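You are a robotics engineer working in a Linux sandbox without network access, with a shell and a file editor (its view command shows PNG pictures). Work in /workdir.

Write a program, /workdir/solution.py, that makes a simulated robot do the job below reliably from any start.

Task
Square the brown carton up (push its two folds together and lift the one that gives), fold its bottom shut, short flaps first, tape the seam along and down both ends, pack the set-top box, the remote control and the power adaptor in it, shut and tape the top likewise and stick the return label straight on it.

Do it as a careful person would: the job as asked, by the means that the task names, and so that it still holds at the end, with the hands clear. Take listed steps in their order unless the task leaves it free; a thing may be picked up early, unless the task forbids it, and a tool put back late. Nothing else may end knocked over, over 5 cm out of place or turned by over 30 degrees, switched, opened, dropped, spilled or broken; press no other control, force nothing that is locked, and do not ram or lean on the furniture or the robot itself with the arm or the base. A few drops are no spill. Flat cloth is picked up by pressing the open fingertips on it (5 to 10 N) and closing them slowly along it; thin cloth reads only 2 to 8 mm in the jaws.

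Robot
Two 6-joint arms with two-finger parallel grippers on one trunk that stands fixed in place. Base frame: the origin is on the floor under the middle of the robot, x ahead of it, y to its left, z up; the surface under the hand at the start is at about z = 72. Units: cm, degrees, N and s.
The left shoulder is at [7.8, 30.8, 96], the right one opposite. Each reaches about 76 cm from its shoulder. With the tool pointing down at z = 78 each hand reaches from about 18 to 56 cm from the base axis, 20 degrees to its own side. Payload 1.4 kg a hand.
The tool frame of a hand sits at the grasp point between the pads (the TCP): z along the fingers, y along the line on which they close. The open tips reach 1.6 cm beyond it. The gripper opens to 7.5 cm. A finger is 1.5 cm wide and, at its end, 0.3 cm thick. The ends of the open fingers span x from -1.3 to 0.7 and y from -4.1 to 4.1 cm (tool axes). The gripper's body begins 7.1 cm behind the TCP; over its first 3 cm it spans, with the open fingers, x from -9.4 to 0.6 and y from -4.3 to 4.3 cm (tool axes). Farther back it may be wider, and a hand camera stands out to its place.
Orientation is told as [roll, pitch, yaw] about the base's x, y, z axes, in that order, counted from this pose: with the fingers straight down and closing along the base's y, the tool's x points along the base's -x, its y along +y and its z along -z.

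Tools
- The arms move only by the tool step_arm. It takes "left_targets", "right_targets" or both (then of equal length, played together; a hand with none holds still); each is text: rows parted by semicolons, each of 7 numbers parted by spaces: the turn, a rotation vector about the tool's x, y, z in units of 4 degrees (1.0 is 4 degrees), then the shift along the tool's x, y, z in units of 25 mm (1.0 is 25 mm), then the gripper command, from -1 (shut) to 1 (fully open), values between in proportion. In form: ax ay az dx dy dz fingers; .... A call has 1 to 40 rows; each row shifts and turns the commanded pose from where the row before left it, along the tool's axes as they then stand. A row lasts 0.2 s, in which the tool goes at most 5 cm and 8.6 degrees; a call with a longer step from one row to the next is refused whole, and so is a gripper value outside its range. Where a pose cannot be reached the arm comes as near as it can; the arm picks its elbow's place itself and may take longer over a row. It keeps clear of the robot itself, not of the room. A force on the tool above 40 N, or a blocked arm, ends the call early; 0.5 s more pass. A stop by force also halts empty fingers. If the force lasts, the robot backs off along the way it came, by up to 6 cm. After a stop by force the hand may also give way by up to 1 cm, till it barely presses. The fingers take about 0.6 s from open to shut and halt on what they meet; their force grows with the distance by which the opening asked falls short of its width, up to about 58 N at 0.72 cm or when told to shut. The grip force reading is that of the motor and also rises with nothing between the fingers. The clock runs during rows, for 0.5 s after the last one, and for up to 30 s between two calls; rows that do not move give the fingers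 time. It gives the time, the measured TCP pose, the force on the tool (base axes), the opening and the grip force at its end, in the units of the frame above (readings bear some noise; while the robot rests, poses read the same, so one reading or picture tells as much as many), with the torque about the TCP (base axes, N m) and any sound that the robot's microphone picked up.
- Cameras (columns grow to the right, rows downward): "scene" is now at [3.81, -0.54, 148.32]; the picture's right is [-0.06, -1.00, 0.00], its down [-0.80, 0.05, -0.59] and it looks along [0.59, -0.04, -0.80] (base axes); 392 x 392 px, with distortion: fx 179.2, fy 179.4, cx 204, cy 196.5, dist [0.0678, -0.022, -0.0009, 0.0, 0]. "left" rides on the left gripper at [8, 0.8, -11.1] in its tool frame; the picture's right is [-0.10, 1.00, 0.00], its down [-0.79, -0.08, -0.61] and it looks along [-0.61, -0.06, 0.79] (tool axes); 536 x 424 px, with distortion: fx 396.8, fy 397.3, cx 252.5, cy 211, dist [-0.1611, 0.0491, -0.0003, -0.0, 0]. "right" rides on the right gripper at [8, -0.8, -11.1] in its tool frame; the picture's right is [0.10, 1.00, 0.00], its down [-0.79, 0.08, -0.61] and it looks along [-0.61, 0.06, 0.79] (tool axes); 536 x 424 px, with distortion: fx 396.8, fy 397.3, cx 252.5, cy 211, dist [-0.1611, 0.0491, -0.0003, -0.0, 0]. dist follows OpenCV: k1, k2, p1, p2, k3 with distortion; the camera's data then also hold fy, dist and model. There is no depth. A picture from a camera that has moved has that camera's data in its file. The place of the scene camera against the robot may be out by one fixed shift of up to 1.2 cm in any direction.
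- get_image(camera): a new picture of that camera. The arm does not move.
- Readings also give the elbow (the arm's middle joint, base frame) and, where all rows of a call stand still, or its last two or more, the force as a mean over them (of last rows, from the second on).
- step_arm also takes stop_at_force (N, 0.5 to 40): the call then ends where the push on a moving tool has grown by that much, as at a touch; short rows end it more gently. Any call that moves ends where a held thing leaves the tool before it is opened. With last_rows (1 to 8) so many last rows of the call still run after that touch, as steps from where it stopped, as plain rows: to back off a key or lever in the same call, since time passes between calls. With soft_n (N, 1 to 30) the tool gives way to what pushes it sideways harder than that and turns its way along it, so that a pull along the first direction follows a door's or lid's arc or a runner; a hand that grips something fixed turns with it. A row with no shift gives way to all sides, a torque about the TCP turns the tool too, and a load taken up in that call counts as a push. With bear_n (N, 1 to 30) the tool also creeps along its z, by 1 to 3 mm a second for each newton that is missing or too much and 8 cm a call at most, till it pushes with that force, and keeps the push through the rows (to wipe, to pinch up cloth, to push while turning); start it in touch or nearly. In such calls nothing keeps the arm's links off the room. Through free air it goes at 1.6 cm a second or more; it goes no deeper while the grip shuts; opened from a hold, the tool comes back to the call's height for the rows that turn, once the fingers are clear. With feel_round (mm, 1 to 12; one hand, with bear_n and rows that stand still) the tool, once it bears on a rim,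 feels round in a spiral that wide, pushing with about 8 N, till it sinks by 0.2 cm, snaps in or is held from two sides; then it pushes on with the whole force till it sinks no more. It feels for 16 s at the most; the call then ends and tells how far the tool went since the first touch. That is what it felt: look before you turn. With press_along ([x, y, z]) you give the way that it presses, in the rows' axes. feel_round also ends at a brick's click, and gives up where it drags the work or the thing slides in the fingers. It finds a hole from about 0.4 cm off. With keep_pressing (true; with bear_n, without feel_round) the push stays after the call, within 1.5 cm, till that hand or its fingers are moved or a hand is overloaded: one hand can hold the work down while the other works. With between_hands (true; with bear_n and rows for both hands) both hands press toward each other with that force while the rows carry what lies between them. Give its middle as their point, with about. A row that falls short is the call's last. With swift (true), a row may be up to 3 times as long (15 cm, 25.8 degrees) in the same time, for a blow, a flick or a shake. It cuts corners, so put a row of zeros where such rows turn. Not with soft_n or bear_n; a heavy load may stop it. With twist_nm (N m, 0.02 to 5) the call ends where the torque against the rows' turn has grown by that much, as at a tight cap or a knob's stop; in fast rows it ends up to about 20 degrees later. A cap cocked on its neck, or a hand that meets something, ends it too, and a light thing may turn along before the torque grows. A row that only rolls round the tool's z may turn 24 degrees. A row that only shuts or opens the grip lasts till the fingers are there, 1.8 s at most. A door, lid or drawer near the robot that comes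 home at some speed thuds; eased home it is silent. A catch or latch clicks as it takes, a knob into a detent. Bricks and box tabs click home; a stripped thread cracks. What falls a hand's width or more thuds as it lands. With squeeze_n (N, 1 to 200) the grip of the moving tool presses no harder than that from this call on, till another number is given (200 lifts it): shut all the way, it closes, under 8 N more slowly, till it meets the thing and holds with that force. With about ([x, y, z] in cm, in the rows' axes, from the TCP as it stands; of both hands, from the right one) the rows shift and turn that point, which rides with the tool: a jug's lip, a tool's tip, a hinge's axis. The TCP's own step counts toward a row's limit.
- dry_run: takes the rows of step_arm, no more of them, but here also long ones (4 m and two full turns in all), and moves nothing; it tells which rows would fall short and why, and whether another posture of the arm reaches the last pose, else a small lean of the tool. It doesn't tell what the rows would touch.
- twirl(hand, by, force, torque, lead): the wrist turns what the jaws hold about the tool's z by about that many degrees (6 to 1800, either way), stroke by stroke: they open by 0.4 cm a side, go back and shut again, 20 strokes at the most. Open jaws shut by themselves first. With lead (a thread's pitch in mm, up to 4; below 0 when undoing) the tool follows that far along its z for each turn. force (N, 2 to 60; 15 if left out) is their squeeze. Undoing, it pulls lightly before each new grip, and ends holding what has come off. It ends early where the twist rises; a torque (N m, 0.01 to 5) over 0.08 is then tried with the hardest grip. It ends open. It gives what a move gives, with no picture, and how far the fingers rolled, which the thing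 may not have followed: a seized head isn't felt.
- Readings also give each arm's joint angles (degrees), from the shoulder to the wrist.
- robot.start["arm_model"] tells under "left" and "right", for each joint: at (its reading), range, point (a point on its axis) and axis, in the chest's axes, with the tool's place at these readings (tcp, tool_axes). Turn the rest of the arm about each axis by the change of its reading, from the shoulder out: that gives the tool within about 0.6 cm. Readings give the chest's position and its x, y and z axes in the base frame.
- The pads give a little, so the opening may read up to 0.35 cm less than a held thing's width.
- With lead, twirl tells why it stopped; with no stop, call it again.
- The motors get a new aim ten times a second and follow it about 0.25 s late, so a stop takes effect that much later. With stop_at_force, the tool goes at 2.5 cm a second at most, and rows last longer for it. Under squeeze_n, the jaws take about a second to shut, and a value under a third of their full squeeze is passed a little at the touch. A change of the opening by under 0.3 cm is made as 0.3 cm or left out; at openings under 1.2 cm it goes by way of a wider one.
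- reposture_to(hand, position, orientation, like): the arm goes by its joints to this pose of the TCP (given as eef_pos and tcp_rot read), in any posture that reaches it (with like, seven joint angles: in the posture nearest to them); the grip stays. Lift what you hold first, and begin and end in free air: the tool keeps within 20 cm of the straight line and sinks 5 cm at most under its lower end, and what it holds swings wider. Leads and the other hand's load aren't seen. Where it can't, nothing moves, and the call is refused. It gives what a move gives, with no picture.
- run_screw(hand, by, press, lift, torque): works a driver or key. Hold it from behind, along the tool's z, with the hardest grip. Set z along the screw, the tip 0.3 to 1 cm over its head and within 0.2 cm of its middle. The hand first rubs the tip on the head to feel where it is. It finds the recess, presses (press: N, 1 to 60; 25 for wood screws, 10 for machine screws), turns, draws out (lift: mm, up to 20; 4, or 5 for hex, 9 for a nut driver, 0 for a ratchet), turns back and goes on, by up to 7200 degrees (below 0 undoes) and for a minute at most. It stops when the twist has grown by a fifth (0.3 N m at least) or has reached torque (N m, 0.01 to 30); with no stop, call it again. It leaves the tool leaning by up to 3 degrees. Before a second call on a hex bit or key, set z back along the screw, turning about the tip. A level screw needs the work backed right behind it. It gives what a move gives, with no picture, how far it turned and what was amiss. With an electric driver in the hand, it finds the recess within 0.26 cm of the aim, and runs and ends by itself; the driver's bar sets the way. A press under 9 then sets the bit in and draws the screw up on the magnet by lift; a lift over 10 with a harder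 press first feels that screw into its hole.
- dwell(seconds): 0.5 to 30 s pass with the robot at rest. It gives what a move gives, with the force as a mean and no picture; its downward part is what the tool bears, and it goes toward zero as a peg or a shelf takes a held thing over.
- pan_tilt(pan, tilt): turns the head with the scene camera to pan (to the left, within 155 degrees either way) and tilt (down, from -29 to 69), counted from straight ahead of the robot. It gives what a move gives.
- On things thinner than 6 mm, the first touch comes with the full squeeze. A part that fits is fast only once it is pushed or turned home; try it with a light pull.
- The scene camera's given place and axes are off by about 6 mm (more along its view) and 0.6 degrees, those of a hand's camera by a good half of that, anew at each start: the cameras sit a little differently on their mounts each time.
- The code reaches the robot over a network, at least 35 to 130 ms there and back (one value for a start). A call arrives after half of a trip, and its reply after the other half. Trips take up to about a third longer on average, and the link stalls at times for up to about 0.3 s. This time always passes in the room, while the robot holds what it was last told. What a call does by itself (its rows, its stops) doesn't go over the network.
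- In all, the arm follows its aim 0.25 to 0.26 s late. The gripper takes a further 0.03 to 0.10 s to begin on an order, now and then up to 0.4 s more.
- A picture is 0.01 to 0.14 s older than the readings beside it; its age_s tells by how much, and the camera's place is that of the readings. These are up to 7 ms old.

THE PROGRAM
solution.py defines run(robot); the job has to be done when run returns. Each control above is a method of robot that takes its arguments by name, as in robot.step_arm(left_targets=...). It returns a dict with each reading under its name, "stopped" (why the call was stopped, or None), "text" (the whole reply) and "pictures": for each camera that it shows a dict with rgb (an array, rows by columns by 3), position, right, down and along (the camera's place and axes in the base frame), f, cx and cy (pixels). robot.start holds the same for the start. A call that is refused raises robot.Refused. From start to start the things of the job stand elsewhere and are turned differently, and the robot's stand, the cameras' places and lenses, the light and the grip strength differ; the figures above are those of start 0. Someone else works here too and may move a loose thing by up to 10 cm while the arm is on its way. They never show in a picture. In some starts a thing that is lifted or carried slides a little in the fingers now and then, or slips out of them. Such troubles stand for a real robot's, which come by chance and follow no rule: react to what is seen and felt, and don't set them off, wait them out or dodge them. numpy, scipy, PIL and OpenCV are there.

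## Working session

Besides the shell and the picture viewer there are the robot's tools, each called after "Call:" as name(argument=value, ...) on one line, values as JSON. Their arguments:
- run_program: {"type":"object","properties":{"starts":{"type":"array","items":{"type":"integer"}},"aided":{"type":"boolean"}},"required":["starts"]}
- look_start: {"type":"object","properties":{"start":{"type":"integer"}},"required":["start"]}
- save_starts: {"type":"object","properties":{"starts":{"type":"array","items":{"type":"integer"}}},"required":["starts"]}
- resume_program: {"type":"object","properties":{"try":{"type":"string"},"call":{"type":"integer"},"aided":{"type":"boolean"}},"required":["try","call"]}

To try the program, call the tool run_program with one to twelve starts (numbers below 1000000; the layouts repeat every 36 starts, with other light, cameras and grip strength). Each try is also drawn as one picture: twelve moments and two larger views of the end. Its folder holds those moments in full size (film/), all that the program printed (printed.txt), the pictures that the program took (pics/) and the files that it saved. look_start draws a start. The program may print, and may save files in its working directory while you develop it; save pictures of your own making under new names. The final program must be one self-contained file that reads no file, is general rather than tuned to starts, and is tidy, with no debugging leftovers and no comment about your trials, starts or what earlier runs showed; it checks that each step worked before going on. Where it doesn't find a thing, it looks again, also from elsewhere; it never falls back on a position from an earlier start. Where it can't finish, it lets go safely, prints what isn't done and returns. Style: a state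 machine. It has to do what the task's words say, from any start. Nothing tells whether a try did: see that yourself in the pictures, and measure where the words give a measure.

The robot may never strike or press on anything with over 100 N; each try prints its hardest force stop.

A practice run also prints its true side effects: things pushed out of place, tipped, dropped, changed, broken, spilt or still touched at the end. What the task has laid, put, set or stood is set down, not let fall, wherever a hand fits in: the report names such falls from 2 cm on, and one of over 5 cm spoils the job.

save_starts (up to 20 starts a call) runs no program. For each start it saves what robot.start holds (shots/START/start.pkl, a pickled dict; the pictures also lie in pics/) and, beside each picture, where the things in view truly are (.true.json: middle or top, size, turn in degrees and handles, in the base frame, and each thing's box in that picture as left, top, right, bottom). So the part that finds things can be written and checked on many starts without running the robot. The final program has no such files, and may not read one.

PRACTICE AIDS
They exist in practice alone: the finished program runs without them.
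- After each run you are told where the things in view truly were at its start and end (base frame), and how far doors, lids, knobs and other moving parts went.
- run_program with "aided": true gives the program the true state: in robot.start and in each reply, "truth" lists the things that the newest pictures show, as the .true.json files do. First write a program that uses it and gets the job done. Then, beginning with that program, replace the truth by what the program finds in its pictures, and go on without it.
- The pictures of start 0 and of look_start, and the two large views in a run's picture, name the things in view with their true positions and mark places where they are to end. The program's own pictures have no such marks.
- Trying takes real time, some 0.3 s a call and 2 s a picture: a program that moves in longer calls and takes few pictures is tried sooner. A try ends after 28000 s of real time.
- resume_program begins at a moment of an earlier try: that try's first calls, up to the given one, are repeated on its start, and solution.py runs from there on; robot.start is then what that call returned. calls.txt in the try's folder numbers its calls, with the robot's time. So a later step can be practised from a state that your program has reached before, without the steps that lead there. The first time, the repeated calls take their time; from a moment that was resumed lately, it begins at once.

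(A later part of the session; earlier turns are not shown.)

```bash
cd /workdir; cat src/bench.py src/things.py src/dev.py
```

```text
# ---------------------------------------------------------------- knowing where things are

class Moved(Trouble):
    """A thing is no longer where it was when the move was planned."""


class Bench:
    """What is known of the table and the things on it, and the ways to look at them and get to them."""

    def __init__(self, robot):
        self.arms = Arms(robot)
        self.eyes = Eyes(self.arms)
        self.table, self.carton, self.gun, self.feeder = None, FlatCarton(), Gun(), Feeder()
        self.items, self.held, self.reserved = [SetTopBox(), Remote(), Adaptor()], {}, []
        self.label, self.gun_home = None, None

    def things(self):
        """The things that stand on the table."""
        held = [thing for thing, _ in self.held.values()]
        return [thing for thing in (self.carton, self.gun, self.feeder, *self.items) if thing.floor == TABLE and thing not in held]

    def others(self, *but):
        return [self.table.leaflet] + [block for thing in self.things() if thing.known and thing not in but for block in thing.blocks()]

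    def obstacles(self, *but):
        if self.table is None:
            return [Block.between((0, -200, 0), (200, 200, TABLE + 10))]
        beside = Block.between((self.table.front + 5, -200, 0), (200, self.table.right - 8, TABLE + 14))
        return [TABLE_TOP, beside, *self.others(*but)]

    def rest(self, *hands):
        self.arms.travel({hand: rest_aim(hand) for hand in hands or SIDE}, self.obstacles())

    def views(self, *hands):
        return [self.eyes.view(camera) for camera in ("scene", *hands)]

    def cleared(self, view, thing):
        """A view without the other things that could hide a thing or be taken for it."""
        known = [other for other in self.things() if other.known and other is not thing]
        if isinstance(thing, Card):
            known = [other for other in known if other is self.gun or norm(other.at - view.at) < norm(thing.at - view.at)]
        blocks = [block for other in known if other is not self.carton for block in other.blocks()] + [self.table.leaflet] * (thing.name != "carton")
        view = view.without([block.balls(50) for block in blocks], 0.2)
        if isinstance(thing, Item):
            view.open &= self.table.inside(view.spots(TABLE)) > 0.3
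        if self.carton in known and isinstance(self.carton, Carton) and thing.floor == TABLE:
            look = self.carton.look(view)
            view.open &= ~(look.cover(self.carton.faces()) & (cv2.morphologyEx(look.likeness, cv2.MORPH_CLOSE, np.ones((7, 7))) > 0.3))
        return view

    def best_fit(self, guesses, views, within):
        """Of some guesses at a thing, the one that fits the views best within some distance of its place; and how well."""
        spots, found = plan_spots(TABLE), []
        for guess in guesses:
            allowed = (self.table.inside(spots) > -1) & (np.linalg.norm(spots - level(guess.at, TABLE), axis=-1) < within)
            looks = [guess.look(view) for view in views]
            above = [look for look in looks[1:] if look.view.at[2] > guess.height + 14 and look.agreement(guess.faces())[0] > 0.3]
            starts = [guess] * guess.known + [searched(guess, look, allowed) for look in looks[:1] + above]
            for k, start in enumerate(starts):
                if all(start.way_from(before) > 2 for before in starts[:k]):
                    thing = fitted(start, looks)
                    seen, filled = np.array([look.agreement(thing.faces()) for look in looks]).T
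                    found.append((sum(look.score(thing.faces()) for look in looks), seen @ filled / max(seen.sum(), 0.5), thing))
        return max(found, key=lambda entry: entry[0])[:0:-1]

    def spot(self, thing, views, guesses=None, within=14.0):
        """Brings what is known of a thing up to date, if the views show it."""
        views = [self.cleared(view, thing) for view in views[:1] + list(filter(thing.shown_by, views[1:]))]
        found, quality = self.best_fit(guesses or [thing], views, within if thing.known else 200)
        if quality >= 0.5:
            thing.__class__, thing.__dict__ = type(found), dict(vars(found), known=True)
        return quality >= 0.5

    def locate(self, thing, views, guesses=None):
        """Finds a thing in the views, or else anywhere on the table with the arms out of the way, or else from close by."""
        if self.spot(thing, views, guesses, 200 if isinstance(thing, Item) else 14):
            return
        self.rest()
        views = self.views()
        if self.spot(thing, views, guesses, 200):
            return
        for hand in SIDE:
            if hand not in self.held:
                target = level(thing.at, TABLE) if thing.known else vec(self.table.front + 25, self.table.left - 44 + 24 * SIDE[hand], TABLE)
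                for aim in self.eyes.lookouts(hand, target, self.obstacles(), 2, (30, 48), (25, 80)):
                    self.arms.travel({hand: aim}, self.obstacles())
                    if self.spot(thing, [self.eyes.view(hand)], guesses, 200):
                        return
                self.rest(hand)
        raise Trouble(f"the {thing.name} is not to be seen")

    def missing(self, thing, views):
        """Whether the views show a thing's place, and not the thing in it."""
        shares = [thing.look(self.cleared(view, thing)).agreement(thing.faces())
                  for view in filter(thing.shown_by, views) if view.takes_in(thing.faces())]
        return max((filled for seen, filled in shares if seen > 0.6), default=1) < 0.5

    def follow(self, things, views):
        """Finds again those of some things that are seen to have left their place; tells whether there were any."""
        moved = False
        for thing in things:
            if thing is not self.carton and thing.shows and self.missing(thing, views):
                before = thing.but()
                moved |= self.spot(thing, views) and thing.way_from(before) > 2
        return moved

    def look_round(self, guesses=None):
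        """Finds the carton, and any other thing that has left its place."""
        views = self.views()
        self.locate(self.carton, views, guesses)
        self.follow(self.things(), views)
        return views[0]

    def come_to(self, thing, aims, touched=()):
        """Brings the hands to their aims near a thing and looks once more at it."""
        self.arms.travel(aims, self.obstacles(*touched))
        self.look_closely(thing, *aims)

    def check_unmoved(self, thing):
        seen = thing.but()
        if self.spot(seen, self.views()) and seen.way_from(thing) > 2:
            vars(thing).update(vars(seen))
            raise Moved(f"the {thing.name} has been moved")

    def look_closely(self, thing, *hands):
        before = thing.but()
        self.arms.settle(*hands)
        views = self.views(*hands)
        if not self.spot(thing, views) and (thing is self.carton or self.missing(thing, views)):
            raise Trouble(f"the {thing.name} is not to be seen")
        if thing.way_from(before) > 3:
            raise Moved(f"the {thing.name} has been moved")
        tips = [level(self.arms.now(hand).tip) for hand in hands]
        if self.follow([other for other in self.things() if other is not thing and cdist([other.at], tips).min() < 22], views):
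            raise Moved("a thing near the hands has been moved")


# ---------------------------------------------------------------- the things of the job

def sheet(x0, x1, half_width, z0, z1):
    return [(x0, -half_width, z0), (x1, -half_width, z1), (x1, half_width, z1), (x0, half_width, z0)]


def neutral(view, brightness=1.0):
    """Grey, black and white, as against the green table and the brown card. Shadows are tinted, so allow for that."""
    shade = 1 - ramp(view.light / brightness, 0.15, 0.55)
    pinkness, warmth = view.pinkness + 0.06 * shade, view.warmth - 0.14 * shade
    return ramp(pinkness, 0.03, 0.075) * ramp(-warmth, -0.11, -0.06) * ramp(view.warmth, -0.22, -0.15)


def white_look(view, point):
    """Printed white near a point, lit or in shadow: neutral and about as bright as the brightest thing close by."""
    def square(size):
        return np.ones((2 * round(0.5 * size * view.focal[0] / norm(point - view.at)) + 1,) * 2)

    light = cv2.morphologyEx(view.light, cv2.MORPH_CLOSE, square(0.8))
    likeness = neutral(view, 1.7) * ramp(light / (cv2.dilate(light, square(2.5)) + 0.01), 0.6, 0.8) * ramp(light, 0.55, 0.8)
    return Look(view, likeness, np.log(light + 0.1) + 3 * view.pinkness)


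class Thing:
    """A thing on the table: where it stands, its outline and bulk in its own frame, and how it looks."""

    name, yaws, spread = "", range(0, 180, 6), (2.0, 2.0, 8.0)
    height, floor, footing, shows, steepness = TABLE, TABLE, 6.0, True, -1.0

    def __init__(self, at=(50, -15, 0), yaw=0.0):
        self.at, self.yaw, self.known = level(at), yaw, False

    @property
    def R(self):
        return turn(Z, self.yaw)

    def but(self, **changes):
        other = copy.copy(self)
        vars(other).update(changes)
        return other

    def shifted(self, numbers):
        """A copy, changed by the numbers of a fit."""
        return self.but(at=self.at + level(numbers), yaw=self.yaw + numbers[2])

    def outline(self):
        return np.concatenate([block.faces() for block in self.bulk()])

    def faces(self):
        return self.at + self.outline() @ self.R.T

    def shown_by(self, view):
        """Whether a view looks down steeply enough for the outline to hold."""
        return unit(view.at - level(self.at, self.height))[2] > self.steepness

    def blocks(self):
        return [block.placed(self.at, self.R) for block in self.bulk()]

    def surroundings(self):
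        return [Block(block.centre, block.size + 4, block.R) for block in self.blocks()]

    def balls(self, step=3.0):
        return np.concatenate([block.balls(step) for block in self.blocks()])

    def towards(self, other, share):
        return self.but(at=self.at + share * (other.at - self.at), yaw=self.yaw + share * (other.yaw - self.yaw))

    def way_from(self, other):
        """How far its corners lie from those of another placing."""
        return float(np.linalg.norm(self.faces() - other.faces(), axis=-1).max())


class Card(Thing):
    name = "carton"

    def look(self, view):
        return Look(view, ramp(view.warmth, 0.12, 0.19) * ramp(view.redness, 0.075, 0.115), view.warm)


class FlatCarton(Card):
    """Its x runs from the fold that stays down to the fold that gives."""

    yaws, height, footing = range(-170, 10, 3), 73.3, 12.0

    def outline(self):
        return np.array([sheet(-18.5, -3.5, 11.9, 72.75, 73.27), sheet(-3.5, 18.5, 12.4, 73.3, 73.3),
                         sheet(-18.5, 3.5, 12.4, 72.35, 72.35), sheet(3.5, 18.5, 11.9, 72.35, 72.85)])

    def bulk(self):
        return [Block.between((-18.5, -12.4, TABLE), (18.5, 12.4, 73.3))]


class Carton(Card):
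    """The squared carton. Its x runs along the seams; each tumble takes it a quarter turn away from the robot.

    The flaps of the end that is up, or comes up next, are told in the order -x, +x, near, far: 0 is open, 90 shut."""

    LENGTH, WIDTH, DEPTH, SHORT_FLAP, LONG_FLAP = 22.6, 15.8, 9.6, 7.1, 7.6
    MIDDLES = (79.8, 84.45, 79.8, 77.15)
    OUTWARD = (-X, X, Y, -Y)

    def __init__(self, at, yaw):
        super().__init__(at, yaw)
        self.tumbles, self.skew, self.flaps, self.spread = 0, 0.0, np.zeros(4), (2.0, 2.0, 6.0, 12.0)

    yaws = property(lambda self: self.yaw + np.arange(-40, 41, 5.0))
    height = property(lambda self: self.MIDDLES[self.tumbles])
    footing = property(lambda self: (7.0, 10.0, 14.0, 9.5)[self.tumbles])
    centre = property(lambda self: level(self.at, self.height))
    rim = property(lambda self: self.centre + self.DEPTH / 2 * Z)
    taped = property(lambda self: self.tumbles > 1 or self.flaps.min() == 90)
    along = property(lambda self: heading(self.yaw))
    away = property(lambda self: heading(self.yaw - 90))

    def shifted(self, numbers):
        other = super().shifted(numbers)
        if len(numbers) > 3 and self.tumbles < 2 and not self.flaps.any():
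            other.skew = self.skew + numbers[3]
        return other

    def tumbled(self):
        return self.but(tumbles=self.tumbles + 1, skew=0.0 if self.taped else self.skew, flaps=np.zeros(4))

    def outline(self):
        half, faces = vec(self.LENGTH, self.WIDTH, self.DEPTH) / 2, []
        for k, out in enumerate(self.OUTWARD):
            edge, side = half * out, half * np.cross(Z, out)
            faces.append([edge - side - half * Z, edge + side - half * Z, edge + side + half * Z, edge - side + half * Z])
            for up, angle in ((Z, self.flaps[k]), (-Z, 0 if self.tumbles < 2 else 90)):
                cos, sin, _ = heading(angle)
                hinge, flap = edge + half * up + 0.2 * sin * up, (self.SHORT_FLAP if k < 2 else self.LONG_FLAP) * (cos * up - sin * out)
                faces.append([hinge - side, hinge + side, hinge + side + flap, hinge - side + flap])
        (cos, sin, _), lying = heading(self.skew), 1 - self.tumbles % 2
        faces = np.array(faces) @ np.array([X, (-sin, cos, 0), Z]) @ turn(X, -90 * lying).T
        return faces + (self.height - lying * half[1] * (1 - cos)) * Z

    def bulk(self):
        corners = self.outline().reshape(-1, 3)
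        return [Block.between(corners.min(0), corners.max(0))]

    def top_pixels(self, view):
        """Rows of pixels along the carton's top: three in its middle and two to each side."""
        block = self.blocks()[0]
        return view.project(block.centre + np.array([[(x, y, block.size[2] / 2) for x in range(-8, 9, 2)]
                                                     for y in (-1, 0, 1, -5, -4, 4, 5)]) @ block.R.T)

    def taped_share(self, view):
        warmth = sample(view.warmth, self.top_pixels(view))
        return np.mean(np.median(warmth[:3], 0) - np.median(warmth[3:]) > 0.17)

    def top_in(self, view):
        """What a view shows on top of the carton: an "open" mouth, a "taped" seam or "plain" card."""
        if np.percentile(sample(view.light, self.top_pixels(view)), 20) < 0.3:
            return "open"
        return "taped" if self.taped_share(view) > 0.5 else "plain"

    def roofed_in(self, view):
        """Whether each long flap leans in over the gap between the short ones."""
        spots = [[self.rim + along * self.along + side * 3.6 * self.away + 3.1 * Z for along in (1, 2, 3)] for side in (-1, 1)]
        pixels = view.project(np.array(spots))
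        return np.median(sample(self.look(view).likeness * (view.light > 0.3), pixels), 1) > 0.5

    def covers(self, point):
        return (np.abs(self.R.T @ (point - self.at))[:2] < (self.LENGTH / 2, self.WIDTH / 2)).all()

    def body(self):
        """The upright carton without its flaps."""
        return Block(self.centre, (self.LENGTH, self.WIDTH, self.DEPTH), self.R)

    def hinge(self, k):
< truncated lines 310-350 >
...x(Item):
    name, size, weight, berth = "set-top box", vec(11, 5.6, 2.8), 1.5, ((0,), -2.6, 0, 0, 0)

    def look(self, view):
        return Look(view, neutral(view) * ramp(-view.light, -1.05, -0.8), view.pinkness - 0.2 * view.light)


class Remote(Item):
    name, size, weight, berth = "remote control", vec(13.5, 3.8, 2), 0.8, ((0, 1, -1, 1.8, -1.8), 3.9, 0, 0, 9)


class Adaptor(Item):
    """Its prongs jut out of one end. It goes crosswise on top of the set-top box."""

    name, size, jut, weight, berth = "power adaptor", vec(6.2, 4.2, 3), 1.7, 0.8, ((0, 0.6, -0.6), -2.3, 2.8, 90, 0)

    def look(self, view):
        return Look(view, neutral(view, 1.7) * ramp(view.light, 0.3, 0.4), np.log(view.light + 0.1) + 6 * view.pinkness)


class Gun(Thing):
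    """The tape gun on its side; its x runs from the handle to the roller."""

    name, yaws, height, spread = "tape gun", range(-90, 90, 4), 75.5, (2.0, 2.0, 5.0)
    BALLS = np.array([*[(a, -1.7, 0, 1.8) for a in range(-14, -1, 2)], (9, -2.5, 0, 3.2), (13.5, -4.5, 0, 2.7),
                      *[(*(vec(4.1, 1.1, z) + 4.2 * heading(a)), 1.1) for a in range(0, 360, 30) for z in (-1.8, 1.8)],
                      *[(x, y, -2.3, 0.6) for x in range(0, 15, 2) for y in (-1.8 - 0.3 * x, 0.5 - 0.3 * x, 2.5 - 0.3 * x)]])
    MIDDLE, ROLLER, HANDLE = 74.9, vec(14.15, -5.1, 0), vec(-5, -1.7, -0.3)
    TAPING = axes(leaning(-X, 15), X)
    width, weight, middle = 2.2, 5.0, vec(1.5, 0.1, 2.9)

    def holds(self):
        """The hold for taping, then those for carrying."""
        for R in (self.TAPING, *(axes(leaning(-X, lean), -X) for lean in (20, 30, 38))):
            yield self.HANDLE + (self.MIDDLE - TABLE) * Z, R

    def balls(self, step=None):
        return placed(self.BALLS, level(self.at, self.MIDDLE), self.R)

    def outline(self):
        hub = [np.array(sheet(-3.4, 3.4, 1.4, 77.4, 77.4)) @ turn(Z, a).T + (4.1, 1.1, 0) for a in range(0, 180, 45)]
        return np.r_[Block((-7.8, -1.85, self.MIDDLE), (12.8, 2.1, 2.6)).faces(), hub]

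    def bulk(self):
        return [Block((-8.3, -1.7, self.MIDDLE), (14, 2.6, 3)), Block((4.1, 1.1, self.MIDDLE), (10.4, 10.4, 5.8)),
                Block((11.5, -3.2, self.MIDDLE), (8, 6.5, 5.8))]

    def surroundings(self):
        return [Block((-4, -1.7, TABLE), (28, 20, 8)).placed(self.at, self.R)]

    def look(self, view):
        return Look(view, ramp(-view.warmth, 0.15, 0.3), -view.warm)


class Label(Thing):
    """Its x runs from the end that is pinched, and may be raised, to the other one."""

    name, spread, raised, pressed = "label", (2.0, 2.0, 8.0), 0.0, False
    yaws = property(lambda self: self.yaw + np.arange(-30, 31, 5.0))
    PINCH = -3.3 * X

    def outline(self):
        return np.array([sheet(-5 + 0.2 * self.raised, -1.7, 3, self.height + self.raised, self.height),
                         sheet(-1.7, 5, 3, self.height, self.height)])

    def point(self, spot):
        return level(self.at, self.height) + self.R @ spot

    def look(self, view):
        return white_look(view, level(self.at, self.height))


class Feeder(Label):
    """The feeder is known by the label that lies on it."""

    name, yaws, height, spread = "label feeder", range(-90, 90, 4), 79.5, (2.0, 2.0, 5.0)

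    def outline(self):
        return np.array([sheet(-5, 5, 3, self.height, self.height)])

    def bulk(self):
        return [Block.between((-2.9, -6, TABLE), (9.2, 6, self.height))]


class Table:
    """The edges of the table and the leaflet that leans at its back."""

    def __init__(self, view):
        spots = plan_spots(TABLE)
        green = view.open & (np.abs(view.pinkness) < 0.05) & (np.abs(view.warmth) < 0.05) & (view.light > 0.55)
        top = spots[patches(plan(view, green, TABLE), 100)]
        self.front, self.right = np.percentile(top[:, :2], 0.1, axis=0)
        self.back, self.left = np.percentile(top[:, :2], 99.9, axis=0)
        paper = plan(view, neutral(view) * (view.light > 0.6) * view.open, TABLE)
        paper = spots[patches(paper * (self.inside(spots) > 0.5) * (spots[..., 0] > self.front + 38), 150)]
        foot = paper[paper[:, 0] < paper[:, 0].min() + 8]
        board = Block.between((0, foot[:, 1].min() - 1, 0), (24, foot[:, 1].max() + 1, 32))
        self.leaflet = board.placed(vec(foot[:, 0].min() - 0.5, 0, TABLE), turn(Y, 28))

    def inside(self, points):
        """How far points lie within the edges."""
        x, y = points[..., 0], points[..., 1]
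        return np.min([x - self.front, self.back - x, self.left - y, y - self.right], 0)


def patches(image, area):
    """The patches of a plan that cover at least so many square centimetres."""
    mask = cv2.morphologyEx((image > 0.5).astype(np.uint8), cv2.MORPH_OPEN, np.ones((4, 4)))
    _, labels, stats, _ = cv2.connectedComponentsWithStats(mask)
    found = (labels > 0) & (stats[labels, cv2.CC_STAT_AREA] * PLAN_STEP ** 2 >= area)
    if not found.any():
        raise Trouble("the table is not in sight")
    return found


def fitted(thing, looks, reaches=(2.5, 1.5, 1.0, 0.7, 0.5)):
    """The thing, set onto its edges in the looks."""
    def model(numbers):
        faces = thing.shifted(numbers).faces()
        return [look.view.local(faces) for look in looks]

    return thing.shifted(fit_edges(looks, model, thing.spread, reaches, 0.15)[0])


def searched(thing, look, allowed):
    """The thing at the place on the table where it fits a look best."""
    for _ in range(2):
        turned = {yaw: (thing.at, thing.shifted((0, 0, yaw - thing.yaw)).faces()) for yaw in thing.yaws}
        at, yaw = search_plan(look, turned, thing.height, allowed)
        thing = thing.shifted((*(at - thing.at)[:2], yaw - thing.yaw))
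    return thing


import pickle, base64, time, io, zlib
np.set_printoptions(precision=2, suppress=True, linewidth=200)
def f1(v): return ' '.join('%.1f' % x for x in np.ravel(v))
def to_rpy(R): return Rotation.from_matrix(R @ DOWN).as_euler("xyz", degrees=True)
def frame(T):
    g = lambda n: T.get('brown carton ' + n if n else 'brown carton')
    u = next(vec(*g(n)['axis']) * s for n, s in (('back bottom flap', 1), ('front bottom flap', -1), ('back top flap', -1), ('front top flap', 1)) if g(n))
    v = next(-vec(*g(n)['axis']) for n in ('left wall', 'back wall', 'right wall') if g(n))
    u = unit(u); v = unit(v - (v @ u) * u); w = np.cross(u, v)
    cs = [vec(*g(n)['centre']) + o for n, o in (('left wall', 11.15 * u), ('right wall', -11.15 * u)) if g(n)] or [vec(*g(n)['centre']) + o for n, o in (('back wall', -7.7 * w), ('', 7.7 * w)) if g(n)]
    return np.mean(cs, 0), u, v, w
class Spy:
    def __init__(s, robot, n=0): s.shots = []; s._r, s.n, s.start, s.T, s.log, s.Refused = robot, n, robot.start, {}, [], robot.Refused
    def __getattr__(s, k):
        f = getattr(s._r, k)
        def g(*a, **kw):
            s.n += 1; r = f(*a, **kw)
            if k == 'get_image': s.shots = getattr(s, 'shots', []) + [(kw['camera'], {t['name']: t for t in r.get('truth') or []})]
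            if r.get('truth'): s.T = {t['name']: t for t in r['truth']}; s.log.append((s.n, s.T))
            if r.get('stopped'): print('STOP', s.n, r['stopped'].replace('the force on the tool passed its limit','force')[11:].split(' (the read')[0].split(';')[0])
            for l in r.get('text', '').split('\n'):
                if 'out of reach' in l:
                    if s.n > s.__dict__.get('short', -9) + 3: print('#%d' % s.n, l[:5], l.split(': ', 2)[-1][:42], end='; ')
                    s.short = s.n
                elif 'heard' in l and set(l[7:].split(', ')) != {'rip'}: print('#%d' % s.n, l[7:50], end='; ')
            s.last = r
            return r
        return g
class Plain(pickle.Pickler):
    def reducer_override(s, o):
        if isinstance(o, Spy): return str, ('ROBOT',)
        if type(o).__module__ == Aim.__module__ and not isinstance(o, type) and hasattr(o, '__dict__') and not callable(o): return dict, ({'__cls': type(o).__name__, '__d': o.__dict__},)
        return NotImplemented
def revive(o, robot, seen=None):
    seen = {} if seen is None else seen
    if isinstance(o, str) and o == 'ROBOT': return robot
    if isinstance(o, dict):
        if '__cls' in o:
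            if id(o) not in seen:
                seen[id(o)] = x = object.__new__(globals()[o['__cls']]); x.__dict__.update(revive(o['__d'], robot, seen))
                if isinstance(x, Block): x.__init__(x.centre, x.size, x.R)
                if isinstance(x, Grasp): x.__init__(x.hand, x.point, x.R)
            return seen[id(o)]
        return {k: revive(v, robot, seen) for k, v in o.items()}
    if isinstance(o, (list, tuple)): return type(o)(revive(v, robot, seen) for v in o)
    return o
RESUME = []; AWAY = True; SPOTS = []
QUIET = ('stow_gun', 'fetch_gun', 'peel', 'stick', 'return_gun'); STOP_AT = None; MOST_TROUBLES = 0; TRACE = SLOW = SHOW = ()
class Dev(Job):
    def let_go(s):
        s.troubles = getattr(s, 'troubles', 0) + 1
        if s.troubles > MOST_TROUBLES: s.say('gave up'); s.gave_up = True; return
        super().let_go()
    def views(s, *hands):
        vs = super().views(*hands)
        for k, v in enumerate(vs): v.shot = len(s.arms.robot.shots) - len(vs) + k
        return vs
    def best_fit(s, guesses, views, within):
        r = super().best_fit(guesses, views, within)
        if all(hasattr(v, 'shot') for v in views):
            T = {}
            for v in views: T.update(s.arms.robot.shots[v.shot][1])
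            rec = dict(n=s.arms.robot.n, state=s.name, guesses=guesses, within=within, found=r[0], quality=r[1], T=T, gauge=s.gauge, table=s.table,
                       views=[(v.shot, v.at, v.R, np.packbits(v.open), s.eyes.colour[s.arms.robot.shots[v.shot][0]]) for v in views])
            b = io.BytesIO(); Plain(b).dump(rec); SPOTS.append(zlib.compress(b.getvalue()))
        return r
    def undone(s): return super().undone()[:1]
    def finish(s):
        pickle.dump((len(getattr(s.arms.robot, 'shots', [])), SPOTS), open('spots.pkl', 'wb'))
        if AWAY:
            try: s.arms.robot.pan_tilt(pan=150, tilt=-20)
            except Exception: pass
    def say(s, *a, **k): print(*a, flush=True, **k)
    def true_carton(s):
        T = s.arms.robot.T
        try: c, u, v, w = frame(T)
        except Exception: return '?'
        g = lambda n: T.get('brown carton ' + n, {}).get('now')
        sk = g('left wall') or g('right wall') or 180 - (g('back wall') or 180)
        if isinstance(s.carton, FlatCarton):
            if 'brown carton inside' not in T: return 'flat? w%.0f' % sk
            t = T['brown carton inside']; return 'flat e[%s %.1f] w%.0f' % (f1((s.carton.at - vec(*t['top']) - 4.2 * heading(t['yaw'] + 90) - 7.5 * heading(t['yaw']) - s.gauge)[:2]), s.carton.yaw - t['yaw'], sk)
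        end = 'bottom' if s.carton.tumbles < 2 else 'top'
        fl = ','.join('-' if g(f'{n} {end} flap') is None else '%.0f' % g(f'{n} {end} flap') for n in ('left', 'right', 'front', 'back'))
        return 'T%d @%.0f,%.0f,%.0f e[%s %.1f] w%.0f/%.0f f%s' % (s.carton.tumbles, *s.carton.at[:2], s.carton.yaw, f1(s.carton.centre - c - s.gauge), wrap(s.carton.yaw - bearing(u), 180), sk, 90 + s.carton.skew, fl)
    def fold(s, flaps, way, inset):
        lag = s.arms.lag; seen = []
        s.arms.lag = lambda h: (seen.append(lag(h)), seen[-1])[1]
        try: r = super().fold(flaps, way, inset)
        finally: del s.arms.lag
        s.say('lag%.1f..%.1f>%d' % (min(seen), max(seen), r), end=' '); return r
    def go(s, ways, **o):
        try: super().go(ways, **o)
        finally:
            if s.name in TRACE:
                last = {h: w[-1] if isinstance(w, list) else w for h, w in ways.items()}
                s.say(s.arms.robot.n, ' | '.join('%s z%.1f d[%s] P[%s] F[%s] r%.0f' % (h[0], s.arms.now(h).tip[2], f1(s.arms.now(h).p + s.arms.now(h).R @ a.at - a.point), ' '.join('%.0f' % x for x in a.push), ' '.join('%.0f' % x for x in s.arms.reply[h + '_force']), norm(rotvec(s.arms.now(h).R @ a.R.T))) for h, a in last.items()))
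            if s.name in SHOW: s.arms.robot.get_image(camera='scene'); s.say('   ', s.tilt())
    def through(s, stops, **o):
        if s.name in SLOW:
            for x in stops: s.go(x, **{k: v for k, v in o.items() if k != 'hold'}); s.arms.robot.get_image(camera='scene'); s.say('   ', s.tilt())
        else: super().through(stops, **o)
    def tilt(s):
        try: c, u, v, w = frame(s.arms.robot.T); return 'c[%s] v[%s] %s' % (f1(c + s.gauge), f1(v), s.true_carton().split(' w')[1])
        except Exception: return '?'
    def onlabel(s):
        T = s.arms.robot.T; L = T.get('return label')
        try: c, u, v, w = frame(T); u = u * np.sign(u @ s.carton.along)
        except Exception: return '?'
        return L and 'L[%s] y%.0f t%s' % (f1(np.array([u, np.cross(u, Z), Z]) @ (vec(*L['centre']) - c)), wrap(L['yaw'] - 90 - bearing(u), 180), L.get('tilt'))
    def inbox(s):
        T = s.arms.robot.T; c = s.carton
        return ' '.join('%s[%s %.0f]' % (t.name[:3], f1(np.array([c.along, c.away, Z]) @ (vec(*T[t.name]['centre']) + s.gauge - level(c.at, TABLE))), wrap(T[t.name]['yaw'] - c.yaw, 180)) for t in s.items if t.name in T and t.floor > TABLE)
    def step(s, state):
        s.name = name = state.__name__; n = s.arms.robot.n
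        b = io.BytesIO(); Plain(b).dump((s, name)); open('mark_%d.pkl' % n, 'wb').write(zlib.compress(b.getvalue()))
        s.count[name] = s.count.get(name, 0) + 1
        if getattr(s, 'gave_up', 0) or any(x in (name, (name, s.count[name])) for x in (STOP_AT if isinstance(STOP_AT, list) else [STOP_AT])): return None
        try: return super().step(state)
        except Exception as e:
            import traceback; s.say('CRASH', repr(e)[:200], [(f.name, f.line[:50]) for f in traceback.extract_tb(e.__traceback__)[-3:]])
        finally:
            if name == 'survey' and 'brown carton inside' in s.arms.robot.T:
                t = s.arms.robot.T['brown carton inside']; s.gauge = level(s.carton.at - vec(*t['top']) - 4.2 * heading(t['yaw'] + 90) - 7.5 * heading(t['yaw'])); s.say('gauge', f1(s.gauge[:2]))
            elif s.arms.robot.T and name == 'pack': s.say('%d pack:' % n, s.true_carton(), s.inbox())
            elif s.arms.robot.T and name == 'press': s.say('%d press:' % n, s.onlabel())
            elif s.arms.robot.T and name in QUIET: s.say('%d %s;' % (n, name), end=' ')
            elif s.arms.robot.T: s.say('%d %s:' % (n, name), s.true_carton())
            else: s.say('%d %s' % (n, name), end='; ')
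def run(robot):
    spy = Spy(robot)
    for t, n, blob in RESUME:
        if abs(robot.start['t'] - t) < 0.3 or len(RESUME) == 1:
            spy.n = n; job, name = revive(pickle.loads(zlib.decompress(base64.b64decode(blob))), spy); job.arms.reply = robot.start; job.count = {}; job.troubles = job.mishaps = 0; job.visits = collections.Counter()
            job.run(getattr(job, name)); return job.finish()
    job = Dev(spy); job.gauge = np.zeros(3); job.count = {}
    job.run(job.survey); job.finish()
```

```bash
cd /workdir; cat src/ways.py src/arms.py
```

```text
# ---------------------------------------------------------------- the ways of the hands round the carton

class Grasp:
    """A hand's hold on a thing: the TCP's place and the tool's frame, both in the thing's own frame."""

    def __init__(self, hand, point, R):
        self.hand, self.point, self.R = hand, point, R
        self.reach = 53 + 28 * norm(level(R[:, 2])) + norm(level(point))

    def aim(self, thing, gap):
        return Aim(level(thing.at, thing.floor) + thing.R @ self.point, thing.R @ self.R, gap)

    def hover(self, thing, gap):
        return self.aim(thing, gap).but(7 * Z)

    def load(self, thing):
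        aim = self.aim(thing, 0)
        return Load(placed(thing.balls(), -aim.R.T @ aim.p, aim.R.T), thing.weight, self.R.T @ (thing.middle - self.point))


def dragging_aim(thing, point, R, up=0.0, push=0.0):
    """A fingertip on the top of a thing, at a point of the thing's own frame."""
    return tip_at(level(thing.at, thing.height + 0.7 * abs(R[2, 0]) + up) + thing.R @ point, R, push=-push * Z)


def squaring_aim(hand, flat, pitch, angle, push=0.0, down=0.0):
    """A fingertip's edge on one fold of the flat carton, level with its crease, as the fold that gives rises by an angle."""
    along, (cos, sin, _) = heading(flat.yaw), heading(angle)
    tip, chord = flat.at + (TABLE + 0.2) * Z - 18.8 * along, unit((22 + 15 * cos) * along + 15 * sin * Z)
    if hand == "left":
        lean, force = 33, push * level(chord) - (0.15 * push + 1.5) * (push > 0) * Z
    else:
        lean, force = -28, -push * chord - down * Z
        tip = tip + (22.6 + 15 * cos) * along + (0.38 + 15 * sin) * Z
    return tip_at(tip, turn(Z, flat.yaw + 90) @ turn(X, -lean) @ turn(Y, -pitch) @ DOWN, push=force)


def leaning_wall(flat):
    """The end wall of a flat carton that is bent past square."""
    return Block((-24.7, 0, TABLE + 4.2), (15, 25, 0.5), turn(Y, 34)).placed(flat.at, flat.R)


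class Stage:
    """The carton on its way to a goal, which may lie a tumble ahead: its bulk, and where and which way it is held.

    It is held by its end walls or, crosswise, by its long ones. For a tumble it is held by its centre of mass, where it follows
    the turn of the hands. It comes down on an edge while moving forward, so that the table tips it the rest of the way."""

    TIPPING, SLIDING = ((0, 0.5, 0), (0, 1.0, -1.2), (0, 1.5, -0.6)), (-1.5, 2.2, -1.5, 2.2)
    TURNS, RUN_UPS = (75, 66, 66), (8, 5, 4)
    TUMBLE = ((0, 0, 0), (0.2, 0.6, 0.25), (0.45, 0.9, 0.5), (0.75, 0.9, 0.75), (1, 0.7, 1), (1, 0, 0.5), (1, -0.3, 0))

    def __init__(self, carton, goal, k, crosswise):
        bulk, point = carton.bulk()[0], self.SLIDING[carton.tumbles] * Z
        step, self.turn, tilt, lift, back = carton.towards(goal, k / 6), 0.0, 0.0, 0.0, 0.0
        if goal.tumbles > carton.tumbles:
            share, lift, back = self.TUMBLE[k] * vec(1, 1, self.RUN_UPS[carton.tumbles])
            step, self.turn, point = carton.towards(goal, share), share * self.TURNS[carton.tumbles], self.TIPPING[carton.tumbles]
            tilt = np.interp(k, (4, 5, 6), (self.turn, 0.65 * self.turn + 31.5, 90))
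        R, middle = step.R @ turn(X, tilt), bulk.centre - carton.height * Z
        centre = level(step.at - back * step.away, TABLE + np.abs(R[2]) @ bulk.size / 2 - R[2] @ middle + lift)
        self.bulk, self.point = Block(middle, bulk.size).placed(centre, R), centre + R @ point
        self.yaw, self.span = (step.yaw - 90, carton.WIDTH) if crosswise else (step.yaw, carton.LENGTH)


def clamp_aim(hand, R, stage, off=0.0, push=0.0):
    """The end of a finger's back on a wall. R is told in the stage's frame."""
    out = SIDE[hand] * heading(stage.yaw)
    point = stage.point + (stage.span / 2 + 0.6 * abs(R[0, 0]) + off) * out
    return tip_at(point, turn(Z, stage.yaw) @ turn(X, stage.turn) @ R, push=-push * out)


def flap_aim(carton, k, R, angle, off=0.0, push=0.0, inset=0.0):
    """A fingertip on the outer face of a flap, near its free edge. The hands lean apart where the short flaps come closest."""
    hinge, out, length = carton.hinge(k)
    R = turn(np.cross(Z, out), (k < 2) * np.interp(angle, (6, 36, 90, 128, 152), (0, 11, 11, 0, -6))) @ R
    cos, sin, _ = heading(angle)
    normal = cos * out + sin * Z
    thickness = 0.25 + 0.8 * abs(R[:, 0] @ normal) + 0.3 * abs(R[:, 1] @ normal)
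    reach = length - inset - np.interp(angle, (15, 40, 90, 120), (1.7, 1.2, 1.7, 1.4) if k < 2 else (2.4, 2.2, 1.9, 1.9))
    point = hinge + reach * (cos * Z - sin * out) + (off + thickness) * normal
    return tip_at(point - 1.3 * (k < 2) * carton.away, R, push=-push * normal)


SHORT_FLAPS, LONG_FLAPS = {"left": 1, "right": 0}, {"left": 3, "right": 2}
SHORT_FOLD = ((6, 3), (14, 5), (24, 6), (36, 6), (50, 6), (70, 6), (90, 6), (110, 6), (128, 6), (140, 6), (152, 6))
LONG_FOLD = ((6, 4), (14, 7.5), (24, 9), (36, 9), (50, 9), (65, 9), (80, 9), (90, 9.5))


def flap_block(carton, k, angle, inward):
    """A flap, made thicker on its inner or its outer side."""
    hinge, out, length = carton.hinge(k)
    cos, sin, _ = heading(angle)
    R = np.column_stack([cos * out + sin * Z, np.cross(Z, out), cos * Z - sin * out])
    return Block(hinge + R @ (-1 if inward else 0.7, 0, length / 2), (2, carton.WIDTH if k < 2 else carton.LENGTH, length), R)


TAIL = 0.3
TAPE_START = ((-15, TAIL, -10, 0, 0), (-12.6, TAIL, -10, 1, 0), (-12.4, TAIL, -10, 5, 0))
TAPE_UP = ((-12.4, TAIL, -10, 5.5, 0), (-12.4, 4.2, -10, 5, 0), (-12.4, 4.9, -10, 2.5, 0), (-12.3, 6.5, -10, 1, 0), (-9.4, 6.7, -9, 0, 0),
           (-9, 6.1, -8, 0, 2), (-9, 6.1, -8, 0, 6))
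TAPE_ON = ((-9, 6.1, -8, 0, 7), (1, 6.1, 0, 0, 7))
TAPE_DOWN = ((5.5, 6.1, 10, 0, 7), (7, 6.1, 14, 0, 7), (9.5, 6.1, 48, 0, 6.5), (10.6, 6.1, 49, 0, 5), (13.6, 6.1, 49, 0, 3), (13.6, 3.6, 49, 0, 0),
             (12.4, 3.4, 49, -2, 0), (12.4, 3.4, 49, -4.5, 0))
TAPE_OFF = ((13.5, 0.5, 32, 0, 0), (15.5, 1, 34, 0, 0), (15.5, 9, 30, 0, 0), (4, 10.5, 10, 0, 0), (-8, 10.5, -5, 0, 0))


def roller_aim(carton, along, up, lean, forward=0.0, down=0.0):
    """The hand that has the gun's roller at a point from the carton's middle, the handle leant along the seam."""
    cos, sin, _ = heading(lean)
    gun = np.column_stack([-cos * Z - sin * carton.along, sin * Z - cos * carton.along, -carton.away])
    grip, R = gun @ (Gun.HANDLE - Gun.ROLLER), gun @ Gun.TAPING
    return Aim(carton.centre + along * carton.along + up * Z + grip, R, 0.0, forward * carton.along - down * Z, -R.T @ grip)


def straddle_aim(carton, R, up, push=0.0):
    """Open fingers on both long flaps, by the end of the seam."""
    return tip_at(carton.rim + (6.8 - 0.05 * push) * carton.along + up * Z, R, np.interp(up, (0.7, 3.4), (4.8, 6.8)), -push * Z)


def steady_aim(carton, R, back, push=0.0):
    """A fingertip on the far flap, behind the gun."""
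    return tip_at(carton.rim + carton.along + 5.3 * carton.away + 0.4 * Z + back * unit(Z - 1.5 * R[:, 2]), R, push=-push * Z)


def pinch_frame(side, slant, pitch):
    """One finger above a label and one below, in the label's frame."""
    return turn(Y, pitch) @ turn(Z, slant) @ axes(X, side * Y)


def peeling_aim(feeder, R, back, gap=0.0):
    way = unit(R[:, 2] * (1, 0, 1))
    return tip_at(feeder.point(Label.PINCH - 0.6 * abs(R[0, 0]) * X - back * way), feeder.R @ R, gap)


def label_place(carton, across):
    """Where the label goes: lengthwise on the middle of a long flap."""
    return Label(carton.at + across * carton.away, carton.yaw + 180).but(floor=carton.rim[2], height=carton.rim[2], known=True)


def laying_aim(label, R, up, gap=0.0, back=0.0):
    """The fingers that hold the label's one end so high over its place, while its other end stays put."""
    free = 5 - Label.PINCH[0]
    return tip_at(label.point((5 - math.sqrt(free ** 2 - min(up, 4.2) ** 2) - back) * X + up * Z), label.R @ R, gap)


def dab_aim(label, R, along, across=0.0, up=0.0, push=0.0):
    return tip_at(label.point(vec(along, across, up + 0.7 * abs(R[2, 0]))), R, push=-push * Z)


def dabs(label, R, rows, columns):
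    """The aims of a fingertip that presses on each spot of a grid in turn."""
    return [dab_aim(label, R, along, across, up, push) for along in rows for across in columns
            for up, push in ((1.2, 0), (0, 0), (0, 6), (0, 6), (0, 0), (1.2, 0))]


def packed(item, carton, along, across, floor, yaw):
    return item.but(at=carton.at + along * carton.along + across * carton.away, yaw=carton.yaw + yaw, floor=floor)


def packing_way(grasp, place, carton, lean, gap=0.0):
    """The hand's way down the middle of the open carton and then aside to an item's place, leant off the far flap."""
    last = grasp.aim(place, gap)
    last = tip_at(last.tip + math.sin(math.radians(lean)) * place.width / 2 * Z, turn(carton.along, -lean) @ last.R, gap)
    across = (place.at - carton.at) @ carton.away
    top = carton.rim[2] + carton.LONG_FLAP + 1.5 - place.floor
    middle = -(across - 0.2 * lean) * carton.away
    return [last.but(middle + top * Z), last.but(middle + 6 * Z), last.but(4 * Z), last]


def carton_walls(carton):
    """The four walls of the upright carton, each with its open flap. The long flaps yield a little."""
    blocks = []
    for k in range(4):
        hinge, out, length = carton.hinge(k)
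        thickness, width, aside = (3.3, carton.WIDTH, 1.5) if k < 2 else (0.3, carton.LENGTH, 0.9)
        middle = hinge + (length - carton.DEPTH) / 2 * Z + aside * out
        blocks.append(Block(middle, (thickness, width, length + carton.DEPTH), turn(Z, bearing(out))))
    return blocks


# ---------------------------------------------------------------- moving the arms

STIFFNESS = vec(78, 78, 78, 10, 10, 10)
FRICTION_LAG = vec(0.25, 0.7, 0.5, 0.45, 0.45, 0.4)
SAFE_LOW, SAFE_HIGH = LIMITS[:, 0] + vec(1, 1, 16, 0.7, 3, 1), LIMITS[:, 1] - vec(1, 1, 1, 0.7, 3, 1)
WIDEST = 7.5


class Load:
    """What a hand holds, in its tool frame: outline, weight and centre of mass."""

    def __init__(self, balls=NOTHING, weight=0.0, middle=TIP):
        self.balls, self.weight, self.middle = balls, weight, middle


def bend(hand, q, aim, load):
    """How far the joints' command has to lie beyond their angles for an aim's push and a load."""
    torque = np.cross(aim.R @ aim.at, aim.push) + np.cross(aim.R @ load.middle, load.weight * Z)
    wrench = 0.01 * np.r_[np.degrees(aim.push + load.weight * Z), torque]
    return np.degrees(jacobian(hand, q).T @ wrench / STIFFNESS)


def commanded_angles(hand, aim, load=Load()):
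    q = solve_arm(hand, aim.p, aim.R)[0]
    return q + bend(hand, q, aim, load)


class Arms:
    """Moves the soft arms: makes up for the joints' offsets and friction, and bends the command for a wanted push."""

    def __init__(self, robot):
        self.robot, self.reply, self.heard = robot, robot.start, ""
        self.offset = {hand: np.zeros(6) for hand in SIDE}
        self.trim = {hand: np.zeros(6) for hand in SIDE}
        self.load = {hand: Load() for hand in SIDE}
        self.gap = {hand: min(WIDEST, self.opening(hand)) for hand in SIDE}
        self.sent, self.aim, self.lead, self.last_q = {}, {}, {}, {}
        for hand in SIDE:
            self.resync(hand)

    def reading(self, hand):
        R = Rotation.from_euler("xyz", self.reply[hand + "_tcp_rot"], degrees=True).as_matrix() @ DOWN
        return vec(*self.reply[hand + "_eef_pos"]), R

    def angles(self, hand):
        return solve_arm(hand, *self.reading(hand))[0] + self.offset[hand]

    def now(self, hand):
        return Aim(*arm_pose(hand, self.angles(hand)), self.opening(hand), at=self.aim[hand].at if hand in self.aim else TIP)

    def opening(self, hand):
        return float(self.reply[hand + "_opening"])

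    def lag(self, hand):
        """How far a pushing hand has stayed short of its aim."""
        return float((self.aim[hand].point - self.now(hand).point) @ unit(self.aim[hand].push))

    def balls(self, hand):
        return arm_balls(hand, self.now(hand), self.load[hand].balls)

    def resync(self, hand):
        """Takes up the measured pose as the one to go on from."""
        self.sent[hand], self.aim[hand] = self.reading(hand), self.now(hand).but(gap=self.gap[hand])
        self.last_q[hand], self.lead[hand] = self.angles(hand), np.zeros(6)

    def command(self, hand, aim):
        q = np.clip(solve_arm(hand, aim.p, aim.R)[0], SAFE_LOW - 3, SAFE_HIGH + 3)
        self.lead[hand] = np.clip(self.lead[hand] + 2.0 * (q - self.last_q[hand]), -FRICTION_LAG, FRICTION_LAG)
        self.last_q[hand] = q
        q = q + bend(hand, q, aim, self.load[hand]) - self.offset[hand] + self.lead[hand] + self.trim[hand]
        return arm_pose(hand, np.clip(q, SAFE_LOW, SAFE_HIGH))

    def rows(self, steps):
        """For equally long lists of aims the rows to send, each with the pose that it commands."""
        rows, poses = {hand: [] for hand in steps}, {hand: [self.sent[hand]] for hand in steps}
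        for aims in zip(*steps.values()):
            legs = {hand: (*poses[hand][-1], *self.command(hand, aim)) for hand, aim in zip(steps, aims)}
            parts = max(math.ceil(max(norm(p - p0) / 4.8, norm(rotvec(R0.T @ R)) / 8.3, 0.1)) for p0, R0, p, R in legs.values())
            for (hand, (p0, R0, p, R)), aim in zip(legs.items(), aims):
                self.gap[hand] = self.gap[hand] if aim.gap is None else aim.gap
                self.aim[hand], spin = aim.but(gap=self.gap[hand]), rotvec(R0.T @ R) / parts
                for k in range(1, parts + 1):
                    shift = poses[hand][-1][1].T @ (p - p0) / parts
                    rows[hand].append(" ".join("%.5f" % v for v in (*spin / 4, *shift / 2.5, 2 * self.gap[hand] / WIDEST - 1)))
                    poses[hand].append((p0 + (p - p0) * k / parts, R0 @ from_rotvec(spin * k)))
        return {hand: list(zip(rows[hand], poses[hand][1:])) for hand in steps}

    def play(self, steps, slack=3.0):
        """Runs equally long lists of aims; False if the robot stopped early or ended far short of them.

        After a stop the robot goes on from the measured poses of both hands, after a shortfall from that of the one."""
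        rows = self.rows(steps)
        for first in range(0, len(next(iter(rows.values()))), 40):
            part = {hand: rows[hand][first:first + 40] for hand in steps}
            self.reply = self.robot.step_arm(**{hand + "_targets": "; ".join(row for row, _ in part[hand]) for hand in steps})
            self.sent.update({hand: part[hand][-1][1] for hand in steps})
            self.heard += "".join(line for line in self.reply["text"].splitlines() if "heard" in line)
            short = [hand for hand in SIDE if self.reply["stopped"] or f"{hand} hand out of reach" in self.reply["text"]]
            for hand in short:
                self.resync(hand)
            if short:
                if self.reply["stopped"] or any(norm(self.now(hand).p - aims[-1].p) > slack for hand, aims in steps.items()):
                    return False
                return slack <= 1 or self.play({hand: aims[-1:] for hand, aims in steps.items()}, 1.0)
        return True

    def move(self, ways, speed=3.0, spin=7.0, hold=0):
        """Straight moves through one or more aims for each hand; speed and spin are those of one row."""
        ways = {hand: way if isinstance(way, list) else [way] for hand, way in ways.items()}
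        steps, before = {hand: [] for hand in ways}, dict(self.aim)
        for aims in zip(*ways.values()):
            count = max(math.ceil(max(norm(aim.p - before[hand].p) / speed, norm(rotvec(before[hand].R.T @ aim.R)) / spin,
                                      norm(aim.push - before[hand].push) / 3.0, 0.1)) for hand, aim in zip(ways, aims))
            for hand, aim in zip(ways, aims):
                steps[hand] += [before[hand].towards(aim, k / count) for k in range(1, count + 1)]
                before[hand] = aim
        return self.play({hand: s + s[-1:] * hold for hand, s in steps.items()})

    def swing_steps(self, hand, way, goal, speed=4.0):
        """The aims of a move by the joints, with a short halt at each corner."""
        steps, q0 = [], self.last_q[hand]
        for q1 in way:
            poses = [arm_pose(hand, q0 + (q1 - q0) * k / 8) for k in range(9)]
            count = math.ceil(8 / speed * max(max(norm(p1 - p0), norm(rotvec(R0.T @ R1)) / 1.9, 0.01)
                                              for (p0, R0), (p1, R1) in zip(poses, poses[1:])))
            steps += [Aim(*arm_pose(hand, q0 + (q1 - q0) * min(k / count, 1))) for k in range(1, count + 2)]
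            q0 = q1
        return steps[:-1] + [goal]

    def settle(self, *hands, tolerance=0.2, tries=3):
        """Corrects what is left between the aims and the measured poses, in free air."""
        for _ in range(tries):
            off = [hand for hand in hands if norm(self.now(hand).point - self.aim[hand].point) > tolerance]
            if not off:
                return
            for hand in off:
                error = np.clip(self.last_q[hand] - self.angles(hand), -3, 3)
                wanted = np.where(np.abs(error) > 0.12, np.sign(error) * FRICTION_LAG, self.lead[hand])
                turned = np.abs(wanted - self.lead[hand]) > FRICTION_LAG
                self.trim[hand] = np.clip(self.trim[hand] + np.where(turned, 0.6, 0.9) * error, -4, 4)
                self.lead[hand] = np.where(turned, 0.6 * wanted, self.lead[hand])
            self.play({hand: [self.aim[hand]] for hand in off})

    def grip(self, hand, gap):
        return self.play({hand: [self.aim[hand].but(gap=gap)] * 4})

    def dwell(self, seconds):
        self.reply = self.robot.dwell(seconds=seconds)

    def travel(self, goals, blocks):
        """Swings the hands to their aims, round the blocks and round each other."""
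        stands = {hand: self.balls(hand) for hand in SIDE}
        steps = {}
        for hand, goal in goals.items():
            held, other = self.load[hand].balls, stands[OTHER[hand]]
            start = self.aim[hand].but(gap=self.opening(hand))
            way = find_way(hand, start, goal.but(gap=start.gap), lambda aim: room(hand, aim, blocks, held=held, other=other, ease=1.5))
            steps[hand] = self.swing_steps(hand, way, goal)
            stands[hand] = arm_balls(hand, goal, held)
        longest = max(map(len, steps.values()))
        together = {hand: s + s[-1:] * (longest - len(s)) for hand, s in steps.items()}
        if len(steps) == 2 and all(apart(*(arm_balls(hand, together[hand][k], self.load[hand].balls) for hand in SIDE)) > 5
                                   for k in range(0, longest, 2)):
            arrived = self.play(together)
        else:
            arrived = all(self.play({hand: s}) for hand, s in steps.items())
        if not arrived:
            raise Trouble("an arm was stopped on its way")
```

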